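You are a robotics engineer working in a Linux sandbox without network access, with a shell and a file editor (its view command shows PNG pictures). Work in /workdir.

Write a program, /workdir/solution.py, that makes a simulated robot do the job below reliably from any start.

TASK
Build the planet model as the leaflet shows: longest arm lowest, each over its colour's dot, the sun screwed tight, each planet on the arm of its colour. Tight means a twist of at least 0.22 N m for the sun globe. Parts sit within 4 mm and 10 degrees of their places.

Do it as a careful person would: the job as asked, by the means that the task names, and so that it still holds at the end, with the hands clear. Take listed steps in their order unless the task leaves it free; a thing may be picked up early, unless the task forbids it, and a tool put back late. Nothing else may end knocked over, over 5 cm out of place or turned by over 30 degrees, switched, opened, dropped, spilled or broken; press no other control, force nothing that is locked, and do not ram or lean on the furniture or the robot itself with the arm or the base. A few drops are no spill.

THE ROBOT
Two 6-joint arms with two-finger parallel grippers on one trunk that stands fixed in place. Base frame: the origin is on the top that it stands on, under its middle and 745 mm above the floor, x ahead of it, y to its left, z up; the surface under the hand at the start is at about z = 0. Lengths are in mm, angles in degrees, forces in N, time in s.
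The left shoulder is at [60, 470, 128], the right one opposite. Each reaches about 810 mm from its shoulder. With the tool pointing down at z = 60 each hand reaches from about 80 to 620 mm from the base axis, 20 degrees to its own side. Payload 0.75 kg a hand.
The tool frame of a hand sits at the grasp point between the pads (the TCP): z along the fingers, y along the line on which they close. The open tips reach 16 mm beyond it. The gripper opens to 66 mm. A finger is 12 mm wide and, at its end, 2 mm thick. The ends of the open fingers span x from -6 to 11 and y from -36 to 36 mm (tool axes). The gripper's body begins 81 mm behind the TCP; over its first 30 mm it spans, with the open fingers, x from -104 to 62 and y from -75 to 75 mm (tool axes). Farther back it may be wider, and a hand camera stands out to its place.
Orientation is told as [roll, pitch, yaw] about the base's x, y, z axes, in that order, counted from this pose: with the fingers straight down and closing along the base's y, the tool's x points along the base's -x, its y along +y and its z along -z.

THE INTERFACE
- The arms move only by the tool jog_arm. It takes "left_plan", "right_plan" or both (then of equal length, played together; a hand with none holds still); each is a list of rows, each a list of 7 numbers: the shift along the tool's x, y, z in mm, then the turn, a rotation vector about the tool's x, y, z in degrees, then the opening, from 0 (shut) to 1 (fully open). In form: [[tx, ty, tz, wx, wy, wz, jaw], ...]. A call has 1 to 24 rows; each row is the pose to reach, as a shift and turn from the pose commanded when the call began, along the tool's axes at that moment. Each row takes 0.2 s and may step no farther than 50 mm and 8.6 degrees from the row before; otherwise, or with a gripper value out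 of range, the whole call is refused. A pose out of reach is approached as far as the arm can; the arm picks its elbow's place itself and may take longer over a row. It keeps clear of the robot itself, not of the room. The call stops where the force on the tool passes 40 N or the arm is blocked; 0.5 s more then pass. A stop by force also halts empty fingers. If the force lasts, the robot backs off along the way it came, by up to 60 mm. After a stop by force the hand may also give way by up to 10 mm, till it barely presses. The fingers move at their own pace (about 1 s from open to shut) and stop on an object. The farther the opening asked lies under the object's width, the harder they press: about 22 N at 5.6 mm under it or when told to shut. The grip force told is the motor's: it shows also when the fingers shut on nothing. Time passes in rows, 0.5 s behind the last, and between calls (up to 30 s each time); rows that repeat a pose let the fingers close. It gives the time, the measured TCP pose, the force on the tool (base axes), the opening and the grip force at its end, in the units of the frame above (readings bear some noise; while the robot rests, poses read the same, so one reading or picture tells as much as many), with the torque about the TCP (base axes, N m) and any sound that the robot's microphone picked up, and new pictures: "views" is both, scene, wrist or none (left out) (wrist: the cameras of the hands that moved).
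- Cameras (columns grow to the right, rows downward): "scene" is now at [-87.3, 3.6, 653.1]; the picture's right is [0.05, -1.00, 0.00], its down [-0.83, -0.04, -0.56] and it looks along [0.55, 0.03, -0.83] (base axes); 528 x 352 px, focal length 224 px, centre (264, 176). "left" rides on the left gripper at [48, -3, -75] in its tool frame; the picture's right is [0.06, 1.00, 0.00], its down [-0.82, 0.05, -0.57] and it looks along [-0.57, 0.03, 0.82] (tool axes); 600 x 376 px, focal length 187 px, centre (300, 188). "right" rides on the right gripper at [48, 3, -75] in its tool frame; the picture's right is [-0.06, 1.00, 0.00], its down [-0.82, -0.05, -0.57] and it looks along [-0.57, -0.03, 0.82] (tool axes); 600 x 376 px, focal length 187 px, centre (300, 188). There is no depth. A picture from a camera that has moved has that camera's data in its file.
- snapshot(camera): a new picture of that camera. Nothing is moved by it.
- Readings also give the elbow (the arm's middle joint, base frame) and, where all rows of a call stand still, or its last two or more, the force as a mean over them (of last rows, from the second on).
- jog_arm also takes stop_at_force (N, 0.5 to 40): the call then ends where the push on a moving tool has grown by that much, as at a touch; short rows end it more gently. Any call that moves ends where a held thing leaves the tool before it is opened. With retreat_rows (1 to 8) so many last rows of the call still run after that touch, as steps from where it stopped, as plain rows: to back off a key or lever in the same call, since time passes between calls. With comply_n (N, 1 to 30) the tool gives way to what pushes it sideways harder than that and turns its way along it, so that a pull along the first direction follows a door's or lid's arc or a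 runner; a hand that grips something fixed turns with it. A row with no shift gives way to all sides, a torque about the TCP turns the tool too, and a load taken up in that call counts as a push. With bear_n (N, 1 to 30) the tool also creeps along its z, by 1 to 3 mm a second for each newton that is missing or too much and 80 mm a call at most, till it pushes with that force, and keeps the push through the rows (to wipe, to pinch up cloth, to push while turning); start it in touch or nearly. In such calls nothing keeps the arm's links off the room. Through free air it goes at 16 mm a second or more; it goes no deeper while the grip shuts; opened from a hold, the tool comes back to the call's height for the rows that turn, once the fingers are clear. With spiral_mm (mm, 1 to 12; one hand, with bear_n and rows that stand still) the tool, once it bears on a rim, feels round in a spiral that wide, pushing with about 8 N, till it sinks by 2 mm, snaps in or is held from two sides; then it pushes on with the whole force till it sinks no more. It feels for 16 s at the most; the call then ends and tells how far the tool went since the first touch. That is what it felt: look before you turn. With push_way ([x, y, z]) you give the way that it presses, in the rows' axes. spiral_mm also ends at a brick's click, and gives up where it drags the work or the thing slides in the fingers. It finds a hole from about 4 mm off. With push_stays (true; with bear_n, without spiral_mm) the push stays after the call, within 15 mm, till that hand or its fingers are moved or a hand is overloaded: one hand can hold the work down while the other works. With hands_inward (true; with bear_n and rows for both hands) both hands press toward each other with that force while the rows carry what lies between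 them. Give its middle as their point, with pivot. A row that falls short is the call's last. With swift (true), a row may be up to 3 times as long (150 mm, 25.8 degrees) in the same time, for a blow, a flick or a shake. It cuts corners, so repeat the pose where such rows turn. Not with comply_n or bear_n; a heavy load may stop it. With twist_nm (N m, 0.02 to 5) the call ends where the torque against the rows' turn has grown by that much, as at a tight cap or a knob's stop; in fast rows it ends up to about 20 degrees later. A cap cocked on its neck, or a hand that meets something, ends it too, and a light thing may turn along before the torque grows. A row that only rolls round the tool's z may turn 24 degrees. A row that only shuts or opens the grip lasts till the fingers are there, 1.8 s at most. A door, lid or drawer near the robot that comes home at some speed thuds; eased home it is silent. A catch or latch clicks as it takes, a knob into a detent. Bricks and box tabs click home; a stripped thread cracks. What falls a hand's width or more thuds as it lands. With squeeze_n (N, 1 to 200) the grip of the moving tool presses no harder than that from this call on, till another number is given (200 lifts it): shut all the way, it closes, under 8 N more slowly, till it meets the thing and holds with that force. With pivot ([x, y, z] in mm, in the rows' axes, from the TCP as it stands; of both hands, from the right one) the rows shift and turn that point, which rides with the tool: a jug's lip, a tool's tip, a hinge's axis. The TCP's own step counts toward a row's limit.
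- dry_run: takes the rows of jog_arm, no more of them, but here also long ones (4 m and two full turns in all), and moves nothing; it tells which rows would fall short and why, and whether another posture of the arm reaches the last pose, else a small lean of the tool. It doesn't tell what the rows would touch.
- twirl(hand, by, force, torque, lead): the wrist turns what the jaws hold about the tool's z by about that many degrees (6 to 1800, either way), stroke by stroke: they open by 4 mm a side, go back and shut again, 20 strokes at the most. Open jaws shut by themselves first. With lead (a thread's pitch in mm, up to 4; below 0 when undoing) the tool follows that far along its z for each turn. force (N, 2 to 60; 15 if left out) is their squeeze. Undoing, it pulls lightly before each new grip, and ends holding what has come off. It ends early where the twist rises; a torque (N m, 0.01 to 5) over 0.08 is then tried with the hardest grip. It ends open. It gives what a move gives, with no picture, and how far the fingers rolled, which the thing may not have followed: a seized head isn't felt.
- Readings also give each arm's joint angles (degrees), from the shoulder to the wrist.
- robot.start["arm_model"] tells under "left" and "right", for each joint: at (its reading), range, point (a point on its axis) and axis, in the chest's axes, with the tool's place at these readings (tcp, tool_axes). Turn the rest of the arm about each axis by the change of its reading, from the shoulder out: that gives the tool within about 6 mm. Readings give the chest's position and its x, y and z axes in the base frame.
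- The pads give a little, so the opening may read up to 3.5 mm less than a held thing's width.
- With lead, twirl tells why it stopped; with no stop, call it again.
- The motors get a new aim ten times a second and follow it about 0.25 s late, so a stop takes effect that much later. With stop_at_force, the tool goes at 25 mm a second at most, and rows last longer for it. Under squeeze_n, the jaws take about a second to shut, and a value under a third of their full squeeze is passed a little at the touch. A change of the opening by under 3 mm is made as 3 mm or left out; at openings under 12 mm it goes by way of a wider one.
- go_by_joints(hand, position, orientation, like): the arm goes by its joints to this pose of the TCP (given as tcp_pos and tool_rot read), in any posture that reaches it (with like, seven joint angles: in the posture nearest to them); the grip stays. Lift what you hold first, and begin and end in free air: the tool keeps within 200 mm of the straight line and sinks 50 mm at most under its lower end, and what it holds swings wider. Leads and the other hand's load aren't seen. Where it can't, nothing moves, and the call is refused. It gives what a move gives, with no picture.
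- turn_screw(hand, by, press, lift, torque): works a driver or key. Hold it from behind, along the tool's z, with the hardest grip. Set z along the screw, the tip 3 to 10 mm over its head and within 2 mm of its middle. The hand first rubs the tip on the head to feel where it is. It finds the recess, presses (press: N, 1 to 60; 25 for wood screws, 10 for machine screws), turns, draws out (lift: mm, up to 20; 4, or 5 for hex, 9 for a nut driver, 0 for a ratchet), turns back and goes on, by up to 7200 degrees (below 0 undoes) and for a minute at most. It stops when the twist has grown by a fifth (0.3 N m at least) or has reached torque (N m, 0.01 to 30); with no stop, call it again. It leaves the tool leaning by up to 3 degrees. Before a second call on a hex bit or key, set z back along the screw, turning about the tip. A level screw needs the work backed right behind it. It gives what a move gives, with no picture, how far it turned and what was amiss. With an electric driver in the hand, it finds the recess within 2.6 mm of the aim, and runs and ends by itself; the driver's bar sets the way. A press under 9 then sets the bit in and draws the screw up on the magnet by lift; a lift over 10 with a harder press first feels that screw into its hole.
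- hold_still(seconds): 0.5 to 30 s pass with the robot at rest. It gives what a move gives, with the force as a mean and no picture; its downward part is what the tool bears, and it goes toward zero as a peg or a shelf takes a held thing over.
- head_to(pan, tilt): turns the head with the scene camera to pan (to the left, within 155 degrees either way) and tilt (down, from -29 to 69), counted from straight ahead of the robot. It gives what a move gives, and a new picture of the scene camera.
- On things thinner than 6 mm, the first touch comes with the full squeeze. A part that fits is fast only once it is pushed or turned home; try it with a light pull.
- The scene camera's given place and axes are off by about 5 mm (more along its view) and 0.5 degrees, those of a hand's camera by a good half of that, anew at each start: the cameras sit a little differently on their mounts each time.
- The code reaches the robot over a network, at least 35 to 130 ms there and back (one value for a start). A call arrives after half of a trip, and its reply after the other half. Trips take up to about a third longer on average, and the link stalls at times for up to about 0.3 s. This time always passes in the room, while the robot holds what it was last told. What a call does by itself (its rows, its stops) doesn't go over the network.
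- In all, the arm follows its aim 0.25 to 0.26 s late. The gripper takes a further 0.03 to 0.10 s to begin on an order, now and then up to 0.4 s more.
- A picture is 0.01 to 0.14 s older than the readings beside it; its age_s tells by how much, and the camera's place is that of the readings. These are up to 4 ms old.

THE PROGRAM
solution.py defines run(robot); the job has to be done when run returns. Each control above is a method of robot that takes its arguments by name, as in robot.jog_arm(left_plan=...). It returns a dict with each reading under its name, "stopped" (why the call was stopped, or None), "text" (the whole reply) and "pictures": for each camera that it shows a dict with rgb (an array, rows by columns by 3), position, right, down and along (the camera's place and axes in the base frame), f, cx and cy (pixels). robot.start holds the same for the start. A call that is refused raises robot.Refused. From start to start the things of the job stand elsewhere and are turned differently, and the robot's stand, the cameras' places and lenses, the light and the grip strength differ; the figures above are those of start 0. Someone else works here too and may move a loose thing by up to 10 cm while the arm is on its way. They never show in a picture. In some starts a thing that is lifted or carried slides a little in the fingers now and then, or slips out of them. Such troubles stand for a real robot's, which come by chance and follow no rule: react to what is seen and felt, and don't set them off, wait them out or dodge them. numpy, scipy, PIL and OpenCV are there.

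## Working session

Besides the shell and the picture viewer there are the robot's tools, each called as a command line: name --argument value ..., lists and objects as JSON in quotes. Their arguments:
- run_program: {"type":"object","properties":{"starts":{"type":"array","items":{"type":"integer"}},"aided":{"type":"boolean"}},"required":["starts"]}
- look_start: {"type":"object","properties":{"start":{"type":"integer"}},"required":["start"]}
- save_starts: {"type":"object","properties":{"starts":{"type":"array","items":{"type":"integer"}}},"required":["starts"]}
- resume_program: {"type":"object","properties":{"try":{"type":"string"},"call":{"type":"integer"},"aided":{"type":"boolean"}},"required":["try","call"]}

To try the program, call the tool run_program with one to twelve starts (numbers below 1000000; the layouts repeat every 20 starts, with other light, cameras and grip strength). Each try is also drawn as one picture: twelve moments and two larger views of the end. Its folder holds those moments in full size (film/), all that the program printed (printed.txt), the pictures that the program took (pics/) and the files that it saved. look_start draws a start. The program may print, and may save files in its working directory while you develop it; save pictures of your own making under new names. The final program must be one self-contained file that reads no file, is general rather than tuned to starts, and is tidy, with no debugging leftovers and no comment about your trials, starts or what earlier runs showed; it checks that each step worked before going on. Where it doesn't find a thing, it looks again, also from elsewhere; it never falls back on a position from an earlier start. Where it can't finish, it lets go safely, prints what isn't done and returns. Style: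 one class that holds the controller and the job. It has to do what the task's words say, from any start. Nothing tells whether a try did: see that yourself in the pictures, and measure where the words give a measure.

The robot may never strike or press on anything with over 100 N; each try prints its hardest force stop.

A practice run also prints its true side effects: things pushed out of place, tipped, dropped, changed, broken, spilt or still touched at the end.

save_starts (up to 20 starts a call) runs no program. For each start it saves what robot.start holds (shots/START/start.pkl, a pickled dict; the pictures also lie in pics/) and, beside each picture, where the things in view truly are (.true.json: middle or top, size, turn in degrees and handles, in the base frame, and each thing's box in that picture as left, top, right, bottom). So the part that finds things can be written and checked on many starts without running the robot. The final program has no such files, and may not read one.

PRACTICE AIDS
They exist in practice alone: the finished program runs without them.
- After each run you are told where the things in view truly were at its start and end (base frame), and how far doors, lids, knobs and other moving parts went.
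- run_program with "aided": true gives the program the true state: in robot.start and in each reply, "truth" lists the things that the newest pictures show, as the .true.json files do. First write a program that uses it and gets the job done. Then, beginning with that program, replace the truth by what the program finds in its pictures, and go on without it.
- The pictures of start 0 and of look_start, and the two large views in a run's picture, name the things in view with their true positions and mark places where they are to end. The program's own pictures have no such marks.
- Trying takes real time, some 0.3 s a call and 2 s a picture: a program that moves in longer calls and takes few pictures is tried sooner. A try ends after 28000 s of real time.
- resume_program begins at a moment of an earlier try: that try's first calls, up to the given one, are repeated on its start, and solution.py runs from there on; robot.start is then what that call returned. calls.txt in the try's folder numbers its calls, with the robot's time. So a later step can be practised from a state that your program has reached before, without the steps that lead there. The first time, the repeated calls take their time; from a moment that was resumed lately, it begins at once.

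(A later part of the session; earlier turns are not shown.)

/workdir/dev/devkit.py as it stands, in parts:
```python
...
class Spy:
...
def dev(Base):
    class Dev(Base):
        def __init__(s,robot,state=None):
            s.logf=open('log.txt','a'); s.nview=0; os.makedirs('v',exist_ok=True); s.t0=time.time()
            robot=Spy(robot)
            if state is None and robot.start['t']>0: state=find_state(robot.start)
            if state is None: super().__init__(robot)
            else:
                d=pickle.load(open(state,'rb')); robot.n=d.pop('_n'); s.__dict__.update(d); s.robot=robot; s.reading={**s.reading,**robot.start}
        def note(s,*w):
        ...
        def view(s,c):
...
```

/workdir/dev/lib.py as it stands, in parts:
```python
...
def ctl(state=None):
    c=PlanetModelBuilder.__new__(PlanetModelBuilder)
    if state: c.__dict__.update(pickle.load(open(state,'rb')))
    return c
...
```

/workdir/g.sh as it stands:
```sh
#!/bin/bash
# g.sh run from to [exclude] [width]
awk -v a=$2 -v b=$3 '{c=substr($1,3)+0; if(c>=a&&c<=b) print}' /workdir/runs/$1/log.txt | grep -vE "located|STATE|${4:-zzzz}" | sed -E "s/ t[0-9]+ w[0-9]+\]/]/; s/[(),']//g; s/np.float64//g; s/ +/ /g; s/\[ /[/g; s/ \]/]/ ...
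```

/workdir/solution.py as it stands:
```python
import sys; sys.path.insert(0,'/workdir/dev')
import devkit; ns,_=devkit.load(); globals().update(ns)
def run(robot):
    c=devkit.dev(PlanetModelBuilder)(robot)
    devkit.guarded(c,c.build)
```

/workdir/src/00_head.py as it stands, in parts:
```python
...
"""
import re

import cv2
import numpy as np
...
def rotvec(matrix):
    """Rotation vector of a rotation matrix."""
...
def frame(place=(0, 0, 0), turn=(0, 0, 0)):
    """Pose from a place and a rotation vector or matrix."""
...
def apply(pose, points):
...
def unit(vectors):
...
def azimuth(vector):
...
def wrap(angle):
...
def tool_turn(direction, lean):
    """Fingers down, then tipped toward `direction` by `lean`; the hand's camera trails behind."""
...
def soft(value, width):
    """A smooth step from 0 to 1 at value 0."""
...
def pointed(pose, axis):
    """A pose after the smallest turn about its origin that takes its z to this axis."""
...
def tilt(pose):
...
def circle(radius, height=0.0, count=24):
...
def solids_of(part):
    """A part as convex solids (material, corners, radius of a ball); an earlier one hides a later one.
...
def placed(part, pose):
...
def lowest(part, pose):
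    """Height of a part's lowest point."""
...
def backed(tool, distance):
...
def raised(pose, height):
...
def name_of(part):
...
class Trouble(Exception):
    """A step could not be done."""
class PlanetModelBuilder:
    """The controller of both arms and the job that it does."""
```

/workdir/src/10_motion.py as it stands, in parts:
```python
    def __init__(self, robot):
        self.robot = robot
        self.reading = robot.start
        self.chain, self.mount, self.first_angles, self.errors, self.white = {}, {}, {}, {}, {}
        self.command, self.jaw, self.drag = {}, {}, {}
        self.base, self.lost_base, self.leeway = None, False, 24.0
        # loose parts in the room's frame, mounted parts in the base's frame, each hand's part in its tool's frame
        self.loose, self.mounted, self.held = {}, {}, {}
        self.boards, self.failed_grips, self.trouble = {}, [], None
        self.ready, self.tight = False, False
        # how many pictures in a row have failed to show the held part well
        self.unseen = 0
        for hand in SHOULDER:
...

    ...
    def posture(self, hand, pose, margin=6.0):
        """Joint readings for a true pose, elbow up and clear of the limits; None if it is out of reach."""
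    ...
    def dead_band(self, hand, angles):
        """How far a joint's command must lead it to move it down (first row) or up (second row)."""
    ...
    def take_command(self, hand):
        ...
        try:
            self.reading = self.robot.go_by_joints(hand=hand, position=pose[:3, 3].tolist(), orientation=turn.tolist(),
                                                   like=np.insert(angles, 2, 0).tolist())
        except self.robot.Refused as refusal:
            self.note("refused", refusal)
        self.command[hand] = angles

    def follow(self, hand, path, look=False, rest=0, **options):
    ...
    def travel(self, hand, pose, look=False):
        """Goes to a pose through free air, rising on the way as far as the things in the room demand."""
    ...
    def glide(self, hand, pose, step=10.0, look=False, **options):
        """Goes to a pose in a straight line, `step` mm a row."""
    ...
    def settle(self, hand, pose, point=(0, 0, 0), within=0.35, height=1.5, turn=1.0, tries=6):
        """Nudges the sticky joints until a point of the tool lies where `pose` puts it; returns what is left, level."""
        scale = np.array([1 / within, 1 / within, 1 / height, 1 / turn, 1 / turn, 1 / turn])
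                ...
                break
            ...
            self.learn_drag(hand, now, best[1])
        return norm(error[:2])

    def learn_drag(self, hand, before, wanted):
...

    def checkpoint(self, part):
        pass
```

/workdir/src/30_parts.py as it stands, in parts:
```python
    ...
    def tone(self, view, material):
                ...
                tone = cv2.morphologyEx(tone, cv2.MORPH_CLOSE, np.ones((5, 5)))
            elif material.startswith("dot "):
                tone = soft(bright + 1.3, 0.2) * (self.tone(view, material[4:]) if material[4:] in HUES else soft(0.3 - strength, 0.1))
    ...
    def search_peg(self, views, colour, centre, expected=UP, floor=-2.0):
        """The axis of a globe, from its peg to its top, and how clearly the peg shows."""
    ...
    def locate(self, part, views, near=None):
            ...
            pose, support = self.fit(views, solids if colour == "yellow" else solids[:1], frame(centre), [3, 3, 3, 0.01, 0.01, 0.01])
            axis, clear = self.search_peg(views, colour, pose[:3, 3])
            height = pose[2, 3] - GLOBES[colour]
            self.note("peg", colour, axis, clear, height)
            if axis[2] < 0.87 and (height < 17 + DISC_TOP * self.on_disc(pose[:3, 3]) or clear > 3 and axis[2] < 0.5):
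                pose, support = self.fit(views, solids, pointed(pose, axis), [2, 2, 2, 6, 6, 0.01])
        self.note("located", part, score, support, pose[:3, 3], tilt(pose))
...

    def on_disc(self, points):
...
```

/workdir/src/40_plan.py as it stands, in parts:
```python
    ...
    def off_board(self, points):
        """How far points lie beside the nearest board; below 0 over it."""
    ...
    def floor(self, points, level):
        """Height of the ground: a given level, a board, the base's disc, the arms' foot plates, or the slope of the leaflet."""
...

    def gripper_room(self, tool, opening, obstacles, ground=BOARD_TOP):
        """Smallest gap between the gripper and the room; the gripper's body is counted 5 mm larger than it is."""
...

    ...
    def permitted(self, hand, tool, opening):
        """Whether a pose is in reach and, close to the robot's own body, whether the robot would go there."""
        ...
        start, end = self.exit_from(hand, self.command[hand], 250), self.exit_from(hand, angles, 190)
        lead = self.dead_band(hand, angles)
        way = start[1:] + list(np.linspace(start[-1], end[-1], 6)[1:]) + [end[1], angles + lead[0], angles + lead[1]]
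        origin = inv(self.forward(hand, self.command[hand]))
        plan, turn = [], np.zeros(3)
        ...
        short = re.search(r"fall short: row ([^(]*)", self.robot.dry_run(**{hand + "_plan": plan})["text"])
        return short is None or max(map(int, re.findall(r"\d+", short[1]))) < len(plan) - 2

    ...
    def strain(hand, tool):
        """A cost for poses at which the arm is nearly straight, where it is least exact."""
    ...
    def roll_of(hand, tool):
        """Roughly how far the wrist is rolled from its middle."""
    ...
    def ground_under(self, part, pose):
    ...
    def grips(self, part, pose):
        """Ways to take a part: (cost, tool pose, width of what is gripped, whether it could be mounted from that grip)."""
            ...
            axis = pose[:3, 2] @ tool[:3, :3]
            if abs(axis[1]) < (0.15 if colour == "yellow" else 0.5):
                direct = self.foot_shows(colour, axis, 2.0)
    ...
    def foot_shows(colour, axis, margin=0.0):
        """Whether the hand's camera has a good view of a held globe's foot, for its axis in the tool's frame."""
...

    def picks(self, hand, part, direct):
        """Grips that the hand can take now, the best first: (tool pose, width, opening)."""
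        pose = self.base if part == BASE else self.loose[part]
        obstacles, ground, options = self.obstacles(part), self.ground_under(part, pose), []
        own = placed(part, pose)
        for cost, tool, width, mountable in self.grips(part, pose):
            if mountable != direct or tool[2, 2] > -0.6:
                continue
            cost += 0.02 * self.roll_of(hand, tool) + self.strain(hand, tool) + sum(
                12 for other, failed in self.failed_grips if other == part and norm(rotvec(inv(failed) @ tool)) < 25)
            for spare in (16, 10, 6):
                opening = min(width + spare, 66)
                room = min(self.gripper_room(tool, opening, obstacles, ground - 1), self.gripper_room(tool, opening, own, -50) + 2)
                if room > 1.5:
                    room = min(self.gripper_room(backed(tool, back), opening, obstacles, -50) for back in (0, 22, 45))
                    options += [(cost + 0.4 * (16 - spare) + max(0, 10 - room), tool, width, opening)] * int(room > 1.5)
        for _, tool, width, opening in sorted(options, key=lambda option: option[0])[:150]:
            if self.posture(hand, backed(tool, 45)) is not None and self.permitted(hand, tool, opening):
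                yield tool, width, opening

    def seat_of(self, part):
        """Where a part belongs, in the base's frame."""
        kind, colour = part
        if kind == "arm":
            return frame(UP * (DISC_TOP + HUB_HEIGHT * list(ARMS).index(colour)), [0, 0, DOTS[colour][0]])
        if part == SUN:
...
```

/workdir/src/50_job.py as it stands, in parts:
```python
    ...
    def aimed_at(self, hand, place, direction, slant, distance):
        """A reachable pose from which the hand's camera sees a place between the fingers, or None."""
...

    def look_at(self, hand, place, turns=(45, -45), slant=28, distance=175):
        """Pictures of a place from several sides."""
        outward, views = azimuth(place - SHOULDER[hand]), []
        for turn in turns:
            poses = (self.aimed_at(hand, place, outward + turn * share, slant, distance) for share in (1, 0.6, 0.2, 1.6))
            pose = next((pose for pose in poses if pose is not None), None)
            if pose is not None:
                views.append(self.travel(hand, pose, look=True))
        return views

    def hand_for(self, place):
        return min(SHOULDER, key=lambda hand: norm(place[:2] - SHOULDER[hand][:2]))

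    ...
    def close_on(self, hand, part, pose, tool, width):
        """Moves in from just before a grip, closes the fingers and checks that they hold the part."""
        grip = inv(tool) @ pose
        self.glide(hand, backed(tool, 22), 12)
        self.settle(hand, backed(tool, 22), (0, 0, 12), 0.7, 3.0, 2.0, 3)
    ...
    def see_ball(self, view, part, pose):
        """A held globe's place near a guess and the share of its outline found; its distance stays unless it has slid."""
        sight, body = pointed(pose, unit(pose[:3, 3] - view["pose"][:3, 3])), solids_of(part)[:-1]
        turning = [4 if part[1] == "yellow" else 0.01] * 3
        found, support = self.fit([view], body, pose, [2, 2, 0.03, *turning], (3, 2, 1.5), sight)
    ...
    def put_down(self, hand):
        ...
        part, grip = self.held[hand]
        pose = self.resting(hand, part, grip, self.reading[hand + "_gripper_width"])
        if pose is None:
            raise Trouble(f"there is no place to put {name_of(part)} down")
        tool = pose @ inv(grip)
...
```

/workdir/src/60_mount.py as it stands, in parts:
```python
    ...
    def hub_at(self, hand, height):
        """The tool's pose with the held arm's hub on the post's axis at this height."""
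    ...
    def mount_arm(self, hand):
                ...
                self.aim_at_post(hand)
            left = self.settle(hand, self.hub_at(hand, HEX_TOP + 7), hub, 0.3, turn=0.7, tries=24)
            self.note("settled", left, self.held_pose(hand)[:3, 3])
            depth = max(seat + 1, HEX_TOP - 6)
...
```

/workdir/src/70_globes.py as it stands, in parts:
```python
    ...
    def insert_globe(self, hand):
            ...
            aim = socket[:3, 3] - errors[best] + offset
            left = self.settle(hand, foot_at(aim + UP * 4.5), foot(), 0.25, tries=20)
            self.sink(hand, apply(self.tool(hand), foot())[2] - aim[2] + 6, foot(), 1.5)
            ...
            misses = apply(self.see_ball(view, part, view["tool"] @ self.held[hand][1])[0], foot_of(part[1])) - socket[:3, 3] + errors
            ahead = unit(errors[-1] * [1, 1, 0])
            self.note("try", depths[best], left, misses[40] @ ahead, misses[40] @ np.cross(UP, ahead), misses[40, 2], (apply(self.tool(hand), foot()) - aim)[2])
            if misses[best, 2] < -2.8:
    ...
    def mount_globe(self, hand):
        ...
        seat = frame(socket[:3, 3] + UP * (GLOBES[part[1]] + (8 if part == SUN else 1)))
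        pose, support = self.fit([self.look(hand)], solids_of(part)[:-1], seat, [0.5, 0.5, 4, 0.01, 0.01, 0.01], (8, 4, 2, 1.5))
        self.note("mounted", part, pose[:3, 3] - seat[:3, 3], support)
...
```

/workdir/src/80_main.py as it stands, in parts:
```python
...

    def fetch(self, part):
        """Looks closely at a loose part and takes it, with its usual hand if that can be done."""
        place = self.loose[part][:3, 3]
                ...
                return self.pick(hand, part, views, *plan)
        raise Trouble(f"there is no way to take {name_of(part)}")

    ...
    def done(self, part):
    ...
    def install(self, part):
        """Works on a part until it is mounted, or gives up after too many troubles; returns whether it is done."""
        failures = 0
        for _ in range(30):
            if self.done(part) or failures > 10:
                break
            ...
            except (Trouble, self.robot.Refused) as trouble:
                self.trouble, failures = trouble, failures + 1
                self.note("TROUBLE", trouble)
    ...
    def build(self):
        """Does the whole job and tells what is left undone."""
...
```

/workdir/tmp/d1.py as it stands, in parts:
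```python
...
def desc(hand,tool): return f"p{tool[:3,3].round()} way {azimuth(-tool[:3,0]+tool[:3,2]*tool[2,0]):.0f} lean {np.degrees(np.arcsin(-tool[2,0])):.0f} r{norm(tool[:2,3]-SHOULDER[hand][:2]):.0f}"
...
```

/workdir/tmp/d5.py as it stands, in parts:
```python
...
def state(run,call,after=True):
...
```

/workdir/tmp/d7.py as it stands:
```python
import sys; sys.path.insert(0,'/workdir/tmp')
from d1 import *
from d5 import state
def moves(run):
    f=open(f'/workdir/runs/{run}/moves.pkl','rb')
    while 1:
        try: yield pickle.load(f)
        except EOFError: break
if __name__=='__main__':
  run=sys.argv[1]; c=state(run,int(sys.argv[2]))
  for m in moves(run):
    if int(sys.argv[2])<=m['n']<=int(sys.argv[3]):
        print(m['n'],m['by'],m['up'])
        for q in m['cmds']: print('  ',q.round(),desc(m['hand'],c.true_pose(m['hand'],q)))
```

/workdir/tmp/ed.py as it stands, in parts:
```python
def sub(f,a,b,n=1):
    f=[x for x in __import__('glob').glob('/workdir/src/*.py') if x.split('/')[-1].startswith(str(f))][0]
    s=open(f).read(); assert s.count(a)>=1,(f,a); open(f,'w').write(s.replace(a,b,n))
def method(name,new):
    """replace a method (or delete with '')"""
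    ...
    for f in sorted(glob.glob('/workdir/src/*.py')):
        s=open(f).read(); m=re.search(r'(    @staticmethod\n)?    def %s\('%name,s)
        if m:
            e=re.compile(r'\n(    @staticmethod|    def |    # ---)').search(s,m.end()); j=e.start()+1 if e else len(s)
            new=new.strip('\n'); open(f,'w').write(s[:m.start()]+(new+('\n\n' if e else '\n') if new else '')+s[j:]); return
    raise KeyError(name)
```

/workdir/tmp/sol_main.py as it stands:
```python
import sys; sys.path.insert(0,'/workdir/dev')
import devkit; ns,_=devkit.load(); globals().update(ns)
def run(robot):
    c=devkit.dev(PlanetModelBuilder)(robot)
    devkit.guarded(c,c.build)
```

View /workdir/tmp/m1.png

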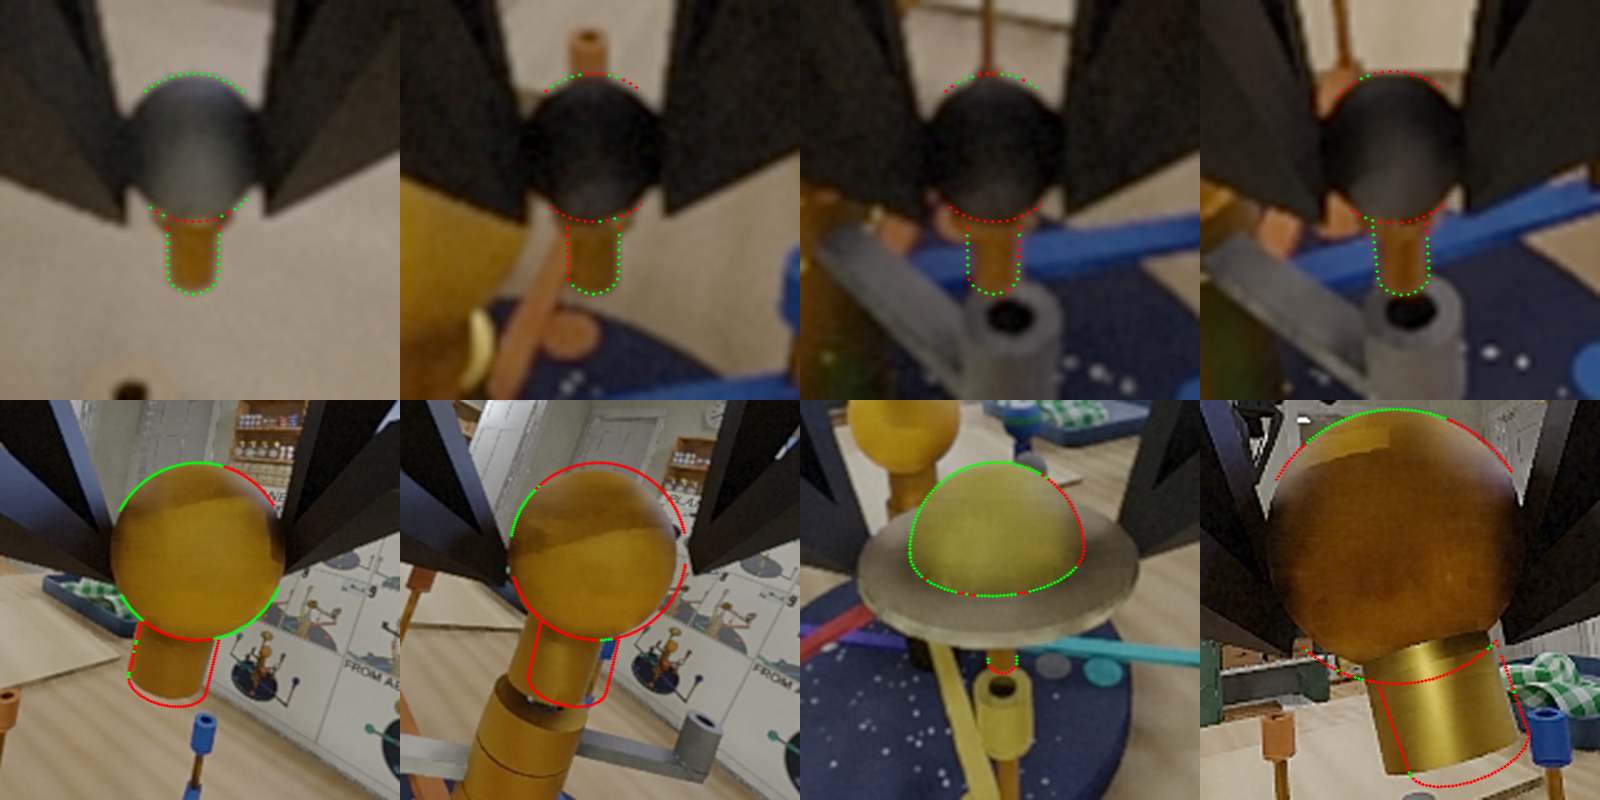

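```bash
cd /workdir && python - <<'E'
import sys,glob,re; sys.path.insert(0,'/workdir/tmp')
from ed import *
# shaded Mercury
sub(30,'''            elif material.startswith("dot "):''','''            elif material == "shaded grey":
                tone = np.maximum(self.tone(view, "grey"), soft(-1.3 - bright, 0.2) * soft(0.3 - strength, 0.05))
            elif material.startswith("dot "):''')
sub(50,'''        sight, body = pointed(pose, unit(pose[:3, 3] - view["pose"][:3, 3])), solids_of(part)[:-1]
''','''        sight = pointed(pose, unit(pose[:3, 3] - view["pose"][:3, 3]))
        body = [("shaded grey" if material == "grey" else material, *shape) for material, *shape in solids_of(part)[:-1]]
''')
# standing or lying
sub(30,'''            axis, clear = self.search_peg(views, colour, pose[:3, 3])
            height = pose[2, 3] - GLOBES[colour]
            self.note("peg", colour, axis, clear, height)
            if axis[2] < 0.87 and (height < 17 + DISC_TOP * self.on_disc(pose[:3, 3]) or clear > 3 and axis[2] < 0.5):
''','''            centre = pose[:3, 3]
            ground = DISC_TOP if self.on_disc(centre) else BOARD_TOP * soft(-self.off_board(centre), 6)
            axis, clear = self.search_peg(views, colour, centre, UP, min(ground, centre[2] - GLOBES[colour]) - 4)
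            self.note("peg", colour, axis, clear, centre[2] - GLOBES[colour], ground)
            # a ball that is clear of the ground stands on its peg, unless the peg shows plainly elsewhere
            if axis[2] < 0.87 and clear > np.interp(centre[2] - GLOBES[colour] - ground, [3, 11], [-1, 6]):
''')
sub(70,'''seat, [0.5, 0.5, 4, 0.01, 0.01, 0.01], (8, 4, 2, 1.5))''','''seat, [1, 1, 4, 0.01, 0.01, 0.01], (8, 5, 3, 2, 1.5))''')
# dry run
sub(40,'''        lead = self.dead_band(hand, angles)
        way = start[1:] + list(np.linspace(start[-1], end[-1], 6)[1:]) + [end[1], angles + lead[0], angles + lead[1]]
''','''        low, high = self.dead_band(hand, angles) + [[-0.3], [0.3]]
        leads = [low, high, np.where(np.arange(6) == 1, low, high), np.where(np.arange(6) == 2, high, low)]
        way = start[1:] + list(np.linspace(start[-1], end[-1], 6)[1:]) + [end[1]] + [angles + lead for lead in leads]
''')
sub(40,'< len(plan) - 2','< len(plan) - len(leads)')
sub(40,'abs(axis[1]) < (0.15 if colour == "yellow" else 0.5)','abs(axis[1]) < (0.15 if colour == "yellow" else 0.75)')
method('picks','''
    def picks(self, hand, part, direct):
        """Grips that the hand can take now, the best first: (tool pose, width, opening); if direct, only those to mount from."""
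        pose = self.base if part == BASE else self.loose[part]
        obstacles, ground, options = self.obstacles(part), self.ground_under(part, pose), []
        own = placed(part, pose)
        for cost, tool, width, mountable in self.grips(part, pose):
            if direct and not mountable or tool[2, 2] > -0.6:
                continue
            cost += 0.02 * self.roll_of(hand, tool) + self.strain(hand, tool) + sum(
                12 for other, failed in self.failed_grips if other == part and norm(rotvec(inv(failed) @ tool)) < 25)
            openings = []
            for spare in (16, 10, 6):
                opening = min(width + spare, 66)
                if min(self.gripper_room(tool, opening, obstacles, ground - 1), self.gripper_room(tool, opening, own, -50) + 2) > 1.5:
                    room = min(self.gripper_room(backed(tool, back), opening, obstacles, -50) for back in (0, 22, 45))
                    openings += [(cost + 0.4 * (16 - spare) + max(0, 10 - room), opening)] * int(room > 1.5)
                    if room > 10:
                        break
            if openings:
                options.append((*min(openings), tool, width))
        for _, opening, tool, width in sorted(options, key=lambda option: option[0]):
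            if self.posture(hand, backed(tool, 45)) is not None and self.permitted(hand, tool, opening):
                yield tool, width, opening
''')
method('lays','''
    def lays(self, part, grip, width, useful):
        """Ways to turn a held part for laying it down: (cost, its pose just above the origin).

        If the lay is to be useful, an arm must be upright enough to fall onto its underside.
        """
        options = []
        for lean in range(-55, 66, 5) if part[0] == "arm" else range(-35, 46, 5):
            pose = frame(turn=tool_turn(0, lean) @ grip[:3, :3])
            pose = raised(pose, 4 - lowest(part, pose))
            fingers, body = self.gripper_corners(pose @ inv(grip), min(width + 12, 66))
            topples = part[0] == "arm" and tilt(pose) > 42 - 0.15 * ARMS[part[1]][1]
            if fingers[:, 2].min() > 2 and body[:, 2].min() > BOARD_TOP + 10 and not (useful and topples):
                cost = 0.5 * min(tilt(pose), 45) if part[0] == "arm" else 0.1 * abs(tilt(pose) - 65)
                options.append((cost + 0.03 * abs(lean), pose))
        return [(cost, frame(turn=[0, 0, way]) @ pose)
                for cost, pose in sorted(options, key=lambda option: option[0])[:14:2] for way in range(0, 360, 20)]

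    def free_map(self, obstacles):
        """A function that tells how far points on the table are from other things and from where the table may end."""
        cells = np.moveaxis(np.mgrid[0:600:3, -660:660:3, 0:1], 0, -1)[:, :, 0].astype(float)
        table = (abs(cells[..., 0] - 290) < 230) & ((abs(cells[..., 1]) < 485) | (self.off_board(cells) < 0))
        free = np.uint8(table & ~self.on_disc(cells))
        for x, y, _, radius in obstacles:
            cv2.circle(free, (round((y + 660) / 3), round(x / 3)), round(radius / 3), 0, -1)
        distances = 3 * cv2.distanceTransform(free, cv2.DIST_L2, 5)
        return lambda points: ndimage.map_coordinates(distances, [points[..., 0] / 3, (points[..., 1] + 660) / 3], order=0)
''')
method('resting','''
    def resting(self, hand, part, grip, width, useful=True):
        """A free place where a part that is held like this can be put down, if useful so that it can be taken well; or None."""
        obstacles, options = self.obstacles(part), []
        free = self.free_map(obstacles)
        spots = np.mgrid[90:490:16, -560:561:16, 0:1].reshape(3, -1).T.astype(float)
        spots = spots[(abs(norm(spots[:, :2] - SHOULDER[hand][:2], axis=1) - 340) < 135) & (abs(self.off_board(spots)) > 30) & (free(spots) > 25)]
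        outward, blocks = spots - SHOULDER[hand] * [1, 1, 0], spots[:, :2] // 90 @ [100, 1]
        for cost, pose in self.lays(part, grip, width, useful):
            spheres = placed(part, pose)
            points = spots[:, None] + spheres[:, :3]
            gaps, astride = (free(points) - spheres[:, 3]).min(1), np.ptp(np.sign(self.off_board(points)), axis=1) > 0
            way = azimuth(pose[:3, 0 if part[0] == "arm" else 2])
            costs = (cost + 0.3 * np.maximum(0, 50 - gaps) + 6 * astride + 0.05 * np.maximum(0, 270 - norm(outward, axis=1))
                     + 0.05 * np.maximum(0, abs(wrap(way - azimuth(outward.T))) - 50))
            order = np.array([index for index in np.argsort(costs) if gaps[index] > 10], int)
            for index in order[np.unique(blocks[order], return_index=True)[1]]:
                turn = tool_turn(azimuth(outward[index]), 0) if part[0] == "arm" else tool_turn(way, -33)
                laid = frame(spots[index]) @ pose
                options.append((costs[index] + 0.03 * self.roll_of(hand, laid @ inv(grip)), laid, frame(spots[index] + UP * 20, turn)))
        for _, pose, retake in sorted(options, key=lambda option: option[0]):
            tool = pose @ inv(grip)
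            if (all(self.posture(hand, each) is not None for each in [raised(tool, 45)] + [retake, backed(retake, 45)] * useful)
                    and self.gripper_room(tool, min(width + 12, 66), obstacles, 2) > 0
                    and (not useful or self.gripper_room(retake, 66, obstacles, -50) > 5) and self.permitted(hand, tool, width)):
                return pose
        return None
''')
method('gripper_room','''
    @staticmethod
    def gripper_boxes(opening):
        boxes = GRIPPER.copy()
        boxes[:5, :, 1] += opening / 2
        return boxes

    def gripper_corners(self, tool, opening):
        """Corners of the fingers and of the gripper's body."""
        corners = apply(tool, self.gripper_boxes(opening)[:, list(np.ndindex(2, 2, 2)), [0, 1, 2]][:, None] * [[[1, 1, 1]], [[1, -1, 1]]])
        return corners[:5].reshape(-1, 3), corners[5:].reshape(-1, 3)

    def gripper_room(self, tool, opening, obstacles, ground=BOARD_TOP):
        """Smallest gap between the gripper and the room; the gripper's body is counted 5 mm larger than it is."""
        boxes, (fingers, body) = self.gripper_boxes(opening), self.gripper_corners(tool, opening)
        local = (obstacles[:, None, :3] - tool[:3, 3]) @ tool[:3, :3]
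        local[..., 1] = abs(local[..., 1])
        gaps = norm(np.maximum(np.maximum(boxes[:, 0] - local, local - boxes[:, 1]), 0), axis=2) - obstacles[:, 3:]
        return min(gaps[:, :5].min(), gaps[:, 5:].min() - 5, (body[:, 2] - self.floor(body, BOARD_TOP + 5)).min() - 5,
                   (fingers[:, 2] - self.floor(fingers, ground)).min())
''')
sub(50,'''        pose = self.resting(hand, part, grip, self.reading[hand + "_gripper_width"])
        if pose is None:
''','''        if part[0] == "globe" and self.unseen > 1 and self.foot_shows(part[1], grip[:3, 2]):
            # a foot that ought to show, and doesn't, is behind its ball
            grip = pointed(grip, unit(self.mount[hand][:3, 3] - grip[:3, 3] + [-20, 0, 0]))
            self.held[hand] = (part, grip)
        poses = (self.resting(hand, part, grip, self.reading[hand + "_gripper_width"], useful) for useful in (True, False))
        pose = next((pose for pose in poses if pose is not None), None)
        if pose is None:
''')
method('look_at','''
    def look_at(self, hand, place, turns=(45, -45), slant=28, distance=175):
        """Pictures of a place from several sides; after each failure, from other ones."""
        outward, views = azimuth(place - SHOULDER[hand]) + (0, 15, -15, 30, -30)[self.failures % 5], []
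        for turn in turns:
            for share in (1, 0.6, 0.2, 1.6, 2.4, 3.2):
                pose = self.aimed_at(hand, place, outward + turn * share, slant, distance + 4 * self.failures)
                if pose is not None and all(norm((pose @ self.mount[hand] - view["pose"])[:3, 3]) > 50 for view in views):
                    views.append(self.travel(hand, pose, look=True))
                    break
        return views
''')
sub('00','''self.boards, self.failed_grips, self.trouble = {}, [], None''','''self.boards, self.failed_grips, self.trouble, self.failures = {}, [], None, 0''')
sub(80,'''        failures = 0
''','''        self.failures = 0
''')
sub(80,'or failures > 10','or self.failures > 10')
sub(80,'self.trouble, failures = trouble, failures + 1','self.trouble, self.failures = trouble, self.failures + 1')
sub(80,'''    def fetch(self, part):
        """Looks closely at a loose part and takes it, with its usual hand if that can be done."""''','''    def fetch(self, part, make_room=True):
        """Looks closely at a loose part and takes it, with its usual hand if it can; else takes what is in its way."""''')
sub(80,'''        raise Trouble(f"there is no way to take {name_of(part)}")''','''        gaps = {other: self.gap(placed(other, pose), placed(part, self.loose[part])) for other, pose in self.loose.items()}
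        neighbours = sorted((other for other in gaps if other != part and gaps[other] < 50), key=gaps.get)
        if not (make_room and neighbours):
            raise Trouble(f"there is no way to take {name_of(part)}")
        return self.fetch(neighbours[self.failures % len(neighbours)], False)''')
E
sed -i "s/    if state: c.__dict__.update/    c.failures=0\n    if state: c.__dict__.update/" dev/lib.py; sed -i "s/robot.n=d.pop('_n'); s.__dict__.update(d)/robot.n=d.pop('_n'); s.failures=0; s.__dict__.update(d)/" dev/devkit.py
cat > tmp/d13.py <<'E'
import sys,time; sys.path.insert(0,'/workdir/tmp')
from d7 import *
class R:
    def dry_run(**k): return {'text':'ok'}
for run,call in (('035_start16',396),('035_start10',150),('035_start9',105),('035_start18',676),('035_start6',447),('035_start7',3570),('035_start1',153)):
    c=state(run,call,False); c.robot=R
    if not c.held: c=state(run,call); c.robot=R
    h=list(c.held)[0]; part,g=c.held[h]
    for u in (True,False):
        t=time.time(); P=c.resting(h,part,g,c.reading[h+'_gripper_width'],u); print(run,part,u,None if P is None else (P[:3,3],round(tilt(P)),round(azimuth(P[:3,0])),desc(h,P@inv(g))),round(time.time()-t,1))
c=state('035_start2',128); c.robot=R; part=('arm','teal')
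for i,(tool,w,o) in enumerate(c.picks('left',part,False)):
    if i in (1,3,12,20):
        t=time.time(); P=c.resting('left',part,inv(tool)@c.loose[part],w); print(desc('left',tool),None if P is None else (P[:3,3],round(tilt(P)),round(azimuth(P[:3,0]))),round(time.time()-t,1))
E
python tmp/d13.py | sed -E 's/array//g; s/ +/ /g'
```

```text
035_start16 ('arm', 'blue') True (([250. , 176. , 10.97]), 30, -9, 'p[329. 170. 44.] way -100 lean -45 r403') 0.1
035_start16 ('arm', 'blue') False (([250. , 176. , 10.97]), 30, -9, 'p[329. 170. 44.] way -100 lean -45 r403') 0.4
035_start10 ('arm', 'teal') True (([346. , 144. , 6.18]), 9, -30, 'p[465. 70. 88.] way 60 lean 65 r569') 0.1
035_start10 ('arm', 'teal') False (([346. , 144. , 6.18]), 9, -30, 'p[465. 70. 88.] way 60 lean 65 r569') 0.3
035_start9 ('arm', 'purple') True (([122. , 208. , 4.25]), 1, -90, 'p[124. 54. 102.] way 0 lean 0 r421') 0.3
035_start9 ('arm', 'purple') False (([122. , 208. , 4.25]), 1, -90, 'p[124. 54. 102.] way 0 lean 0 r421') 0.3
035_start18 ('globe', 'blue') True (([ 138. , -160. , 16.04]), 65, 106, 'p[ 138. -160. 26.] way 100 lean 10 r320') 0.3
035_start18 ('globe', 'blue') False (([ 138. , -160. , 16.04]), 65, 86, 'p[ 138. -160. 26.] way 80 lean 10 r320') 0.2
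035_start6 ('globe', 'sun') True (([ 138. , -176. , 30.16]), 66, 9, 'p[ 138. -176. 38.] way 100 lean 20 r304') 0.2
035_start6 ('globe', 'sun') False (([ 138. , -176. , 30.16]), 66, -11, 'p[ 138. -176. 38.] way 80 lean 20 r304') 0.2
035_start7 ('globe', 'red') True (([ 442. , -208. , 15.4]), 64, 42, 'p[ 443. -203. 25.] way 80 lean -25 r467') 0.6
035_start7 ('globe', 'red') False (([ 138. , -160. , 15.4]), 64, 142, 'p[ 132. -160. 25.] way 180 lean -25 r318') 0.2
035_start1 ('arm', 'teal') True (([234. , 176. , 4.07]), 0, -10, 'p[371. 150. 92.] way -100 lean -0 r446') 0.3
035_start1 ('arm', 'teal') False (([234. , 176. , 4.07]), 0, -10, 'p[371. 150. 92.] way -100 lean -0 r446') 0.3
p[152. 378. 28.] way -36 lean -9 r131 (([330., 432., 4.]), 0, -10) 0.3
p[153. 380. 28.] way 24 lean -10 r129 (([330., 432., 4.]), 0, -10) 0.3
p[288. 360. 97.] way -96 lean -14 r254 (([330., 432., 4.]), 0, -10) 0.3
p[288. 366. 98.] way -66 lean 16 r251 (([330., 432., 4.]), 0, 0) 0.3Traceback (most recent call last):
  File "<stdin>", line 157, in <module>
  File "/workdir/tmp/ed.py", line 3, in sub
    s=open(f).read(); assert s.count(a)>=1,(f,a); open(f,'w').write(s.replace(a,b,n))
                             ^^^^^^^^^^^^^
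AssertionError: ('/workdir/src/00_head.py', 'self.boards, self.failed_grips, self.trouble = {}, [], None')
```

```bash
cd /workdir && python - <<'E'
import sys,glob,re; sys.path.insert(0,'/workdir/tmp')
from ed import *
sub(50,' - grip[:3, 3] + [-20, 0, 0]))',' - grip[:3, 3]))')
sub('10','''self.boards, self.failed_grips, self.trouble = {}, [], None''','''self.boards, self.failed_grips, self.trouble, self.failures = {}, [], None, 0''')
sub(80,'''        failures = 0
''','''        self.failures = 0
''')
sub(80,'or failures > 10','or self.failures > 10')
sub(80,'self.trouble, failures = trouble, failures + 1','self.trouble, self.failures = trouble, self.failures + 1')
sub(80,'''    def fetch(self, part):
        """Looks closely at a loose part and takes it, with its usual hand if that can be done."""''','''    def fetch(self, part, make_room=True):
        """Looks closely at a loose part and takes it, with its usual hand if it can; else takes what is in its way."""''')
sub(80,'''        raise Trouble(f"there is no way to take {name_of(part)}")''','''        gaps = {other: self.gap(placed(other, pose), placed(part, self.loose[part])) for other, pose in self.loose.items()}
        neighbours = sorted((other for other in gaps if other != part and gaps[other] < 50), key=gaps.get)
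        if not (make_room and neighbours):
            raise Trouble(f"there is no way to take {name_of(part)}")
        return self.fetch(neighbours[self.failures % len(neighbours)], False)''')
E
./g.sh 035_start10 45 75 "sighting|peg|held|aim|down" 130; ./g.sh 035_start1 258 285 "sighting|peg|aim|down" 130;  grep -A4 "^\[c195" runs/035_start18/log.txt | grep -v STATE| cut -c1-130; grep -E "^(262|263) " runs/035_start1/texts.txt | cut -c1-250; ./g.sh 035_start9 305 316; for r in runs/035*; do grep -c settled $r/log.txt; done | tr '\n' ' '; grep -h review runs/035*/log.txt | sed -E "s/.*review//; s/[',{}:]//g; s/0\././g"
```

```text
[c51 v31] at grip [-0.25 0.42 -0.41]
[c52 v31] gripped base dark 11.8 12 25.6
[c54 v31] base lifted 3.43 [343.49 24.12 14.7]
[c61 v32] base 0.93 [320.93 1.21 -0.55] -118.67 0.05
[c63 v33] base 0.95 [320.86 1.12 -0.27] -118.66 0.18
[c65 v34] base 0.89 [320.75 1.7 0.14] -118.61 0.16
[c71 v34] at grip [-0.31 0.14 -0.7]
[c72 v34] gripped base dark 11.8 12 26.2
[c74 v34] base lifted 0.0 [319.28 5.68 18.5]
[c258 v64] at grip [0.09 -0.27 0.06]
[c259 v64] gripped arm orange 23.8 24.2 19.9
[c262 v64] TROUBLE the left hand was stopped: stopped in row 3 left hand: the held thing left the tool; the commanded pose is now 
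[c274 v67] pick arm orange [192.49 362.54 7.72] [192.55 362.42 7.7] [192.54 362.44 7.76] 0.87 0.34
[c279 v67] at grip [0.24 0.3 -0.68]
[c280 v67] gripped arm orange 23.8 24.2 20.1
[c283 v68] held arm orange [-0.72 0.15 18.43] [0.01 -0. -1.] 150.54 0.94 23.8 0
[c195 v51 t372 w605] TROUBLE the left hand was stopped: stopped in row 3 (left hand): the held thing left the tool; the commanded 
[c204 v53 t387 w623] located ('arm', 'yellow') 0.96 0.94 [196.38 298.45   8.09] 0.05
[c206 v54 t392 w628] pick ('arm', 'yellow') [196.38 298.45   8.09] [196.8  298.3    8.19] [196.65 298.37   8.34] 0.9 0.46
[c213 v54 t400 w640] at grip [-0.04 -0.58 -0.25]
[c214 v54 t402 w642] gripped ('arm', 'yellow') 23.7 24.2 22.4
262 go_by_joints 
263 jog_arm left joints allow a turn about the tool's z of: [180.0, -170.0]
[c306 v85] pick arm blue [459.01 130.86 2.73] [459.36 130.45 2.76] [459.21 130.7 2.48] 0.77 12.71
[c314 v85] at grip [-1.91 0.86 2.6]
[c314 v85] TROUBLE the fingers cant get down to the blue arm
11 9 5 9 1 9 9 10 10 9  sun [.76 .74 .78] grey [.0 .44 .56] white [.0 .5 .62] blue [.59 .0 .43] red [.44 .47 .55] orange [.49 .6 .0] yellow [.89 .88 .8] teal [.76 .88 .0] purple [.52 .0 .78]
 sun [.77 .7 .81] grey [.0 .51 .57] white [.0 .52 .65] blue [.52 .0 .58] orange [.56 .6 .0] yellow [.79 .9 .75] teal [.62 .89 .0] purple [.0 .0 .78] red [.61 .35 .56]
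 sun [.78 .73 .83] grey [.28 .49 .6] white [.0 .5 .63] blue [.46 .25 .59] red [.53 .39 .58] orange [.56 .66 .0] yellow [.81 .84 .84] teal [.73 .88 .0] purple [.48 .0 .77]
 sun [.77 .68 .78] grey [.6 .0 .56] white [.5 .23 .61] blue [.42 .47 .58] red [.54 .55 .0] orange [.61 .8 .0] yellow [.0 .66 .89] teal [.8 .65 .79] purple [.0 .63 .7]
 sun [.77 .75 .79] grey [.14 .42 .56] white [.0 .55 .63] blue [.45 .0 .62] red [.52 .33 .54] orange [.58 .56 .0] yellow [.84 .87 .86] teal [.75 .89 .0] purple [.0 .0 .78]
 sun [.74 .7 .74] grey [.26 .4 .29] white [.0 .54 .65] blue [.0 .38 .62] orange [.59 .54 .0] yellow [.8 .89 .82] teal [.78 .89 .0] purple [.0 .0 .77] red [.59 .17 .75]
 sun [.76 .74 .78] grey [.54 .38 .66] white [.0 .54 .65] blue [.52 .38 .62] red [.56 .0 .75] orange [.69 .6 .0] yellow [.69 .89 .7] teal [.77 .89 .0] purple [.0 .0 .8]
 sun [.79 .78 .79] grey [.38 .43 .64] white [.0 .61 .66] blue [.53 .31 .6] red [.55 .0 .73] orange [.57 .59 .0] yellow [.84 .87 .81] teal [.76 .88 .0] purple [.0 .0 .77]
```

```bash
cd /workdir && cat > dev/build.py <<'E'
"""assemble the self-contained solution from src/, without the logging"""
import glob,ast,re
code=''.join(open(f).read() for f in sorted(glob.glob('/workdir/src/*.py')))
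drop=set()
for n in ast.walk(ast.parse(code)):
    if isinstance(n,ast.FunctionDef) and n.name in('note','checkpoint'): drop|=set(range(n.lineno-1,n.end_lineno+1))
    if isinstance(n,ast.Expr) and isinstance(n.value,ast.Call) and getattr(n.value.func,'attr','') in('note','checkpoint'): drop|=set(range(n.lineno,n.end_lineno+1))
code='\n'.join(l for i,l in enumerate(code.split('\n'),1) if i not in drop and not l.endswith('# log'))
code=re.sub(r'([^\n])\n(    # -----)',r'\1\n\n\2',code)
code=code.rstrip()+'\n\n\ndef run(robot):\n    PlanetModelBuilder(robot).build()\n'
tree=ast.parse(code); open('/workdir/tmp/final.py','w').write(code)
# unused names
for f in ast.walk(tree):
    if isinstance(f,ast.FunctionDef):
        st={n.id for n in ast.walk(f) if isinstance(n,ast.Name) and isinstance(n.ctx,ast.Store)}|{a.arg for a in f.args.args}; ld={n.id for n in ast.walk(f) if isinstance(n,ast.Name) and isinstance(n.ctx,ast.Load)}
        if st-ld-{'_'}: print('unused in',f.name,st-ld-{'_'})
        if len(re.findall(r'\b'+f.name+r'\b',code))<2 and f.name!='__init__': print('unused def',f.name)
for n in set(re.findall(r'\b[A-Z][A-Z_]+\b',code)):
    if len(re.findall(r'\b'+n+r'\b',code))<2 and 'cv2.'+n not in code: print('unused const',n)
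print(len(code.split('\n')),'lines; longest',max(map(len,code.split('\n'))),'over 130:',sum(len(l)>130 for l in code.split('\n')))
E
python - <<'E'
import sys; sys.path.insert(0,'/workdir/tmp')
from ed import *
sub(10,'''        try:
            self.reading = self.robot.go_by_joints(hand=hand, position=pose[:3, 3].tolist(), orientation=turn.tolist(),
                                                   like=np.insert(angles, 2, 0).tolist())
        except self.robot.Refused as refusal:
            self.note("refused", refusal)
''','''        with suppress(self.robot.Refused):
            self.reading = self.robot.go_by_joints(hand=hand, position=pose[:3, 3].tolist(), orientation=turn.tolist(),
                                                   like=np.insert(angles, 2, 0).tolist())
''')
sub('00','import re\n','import re\nfrom contextlib import suppress\n')
sub(50,'''        grip = inv(tool) @ pose
        self.glide(hand, backed(tool, 22), 12)''','''        self.glide(hand, backed(tool, 22), 12)''')
sub(60,'''left = self.settle(hand, self.hub_at(hand, HEX_TOP + 7)''','''self.settle(hand, self.hub_at(hand, HEX_TOP + 7)''')
sub(60,'"settled", left, ','"settled", ')
sub(70,'left = self.settle(hand, foot_at','self.settle(hand, foot_at')
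sub(70,'depths[best], left, ','depths[best], 0, ')
sub(70,'ahead = unit(errors[-1] * [1, 1, 0])','ahead = unit(errors[-1] * [1, 1, 0])  # log')
sub(10,'''puts it; returns what is left, level."""''','''puts it."""''')
sub(10,'''        return norm(error[:2])
''','')
E
python dev/build.py; rm -rf runs/0[0-2]*/v runs/0[0-2]*/pics; cp tmp/sol_main.py solution.py
```

```text
unused def on_level
unused in ground_under {'self'}
unused in hand_for {'self'}
unused in mount_arm {'attempt'}
2020 lines; longest 162 over 130: 29
```

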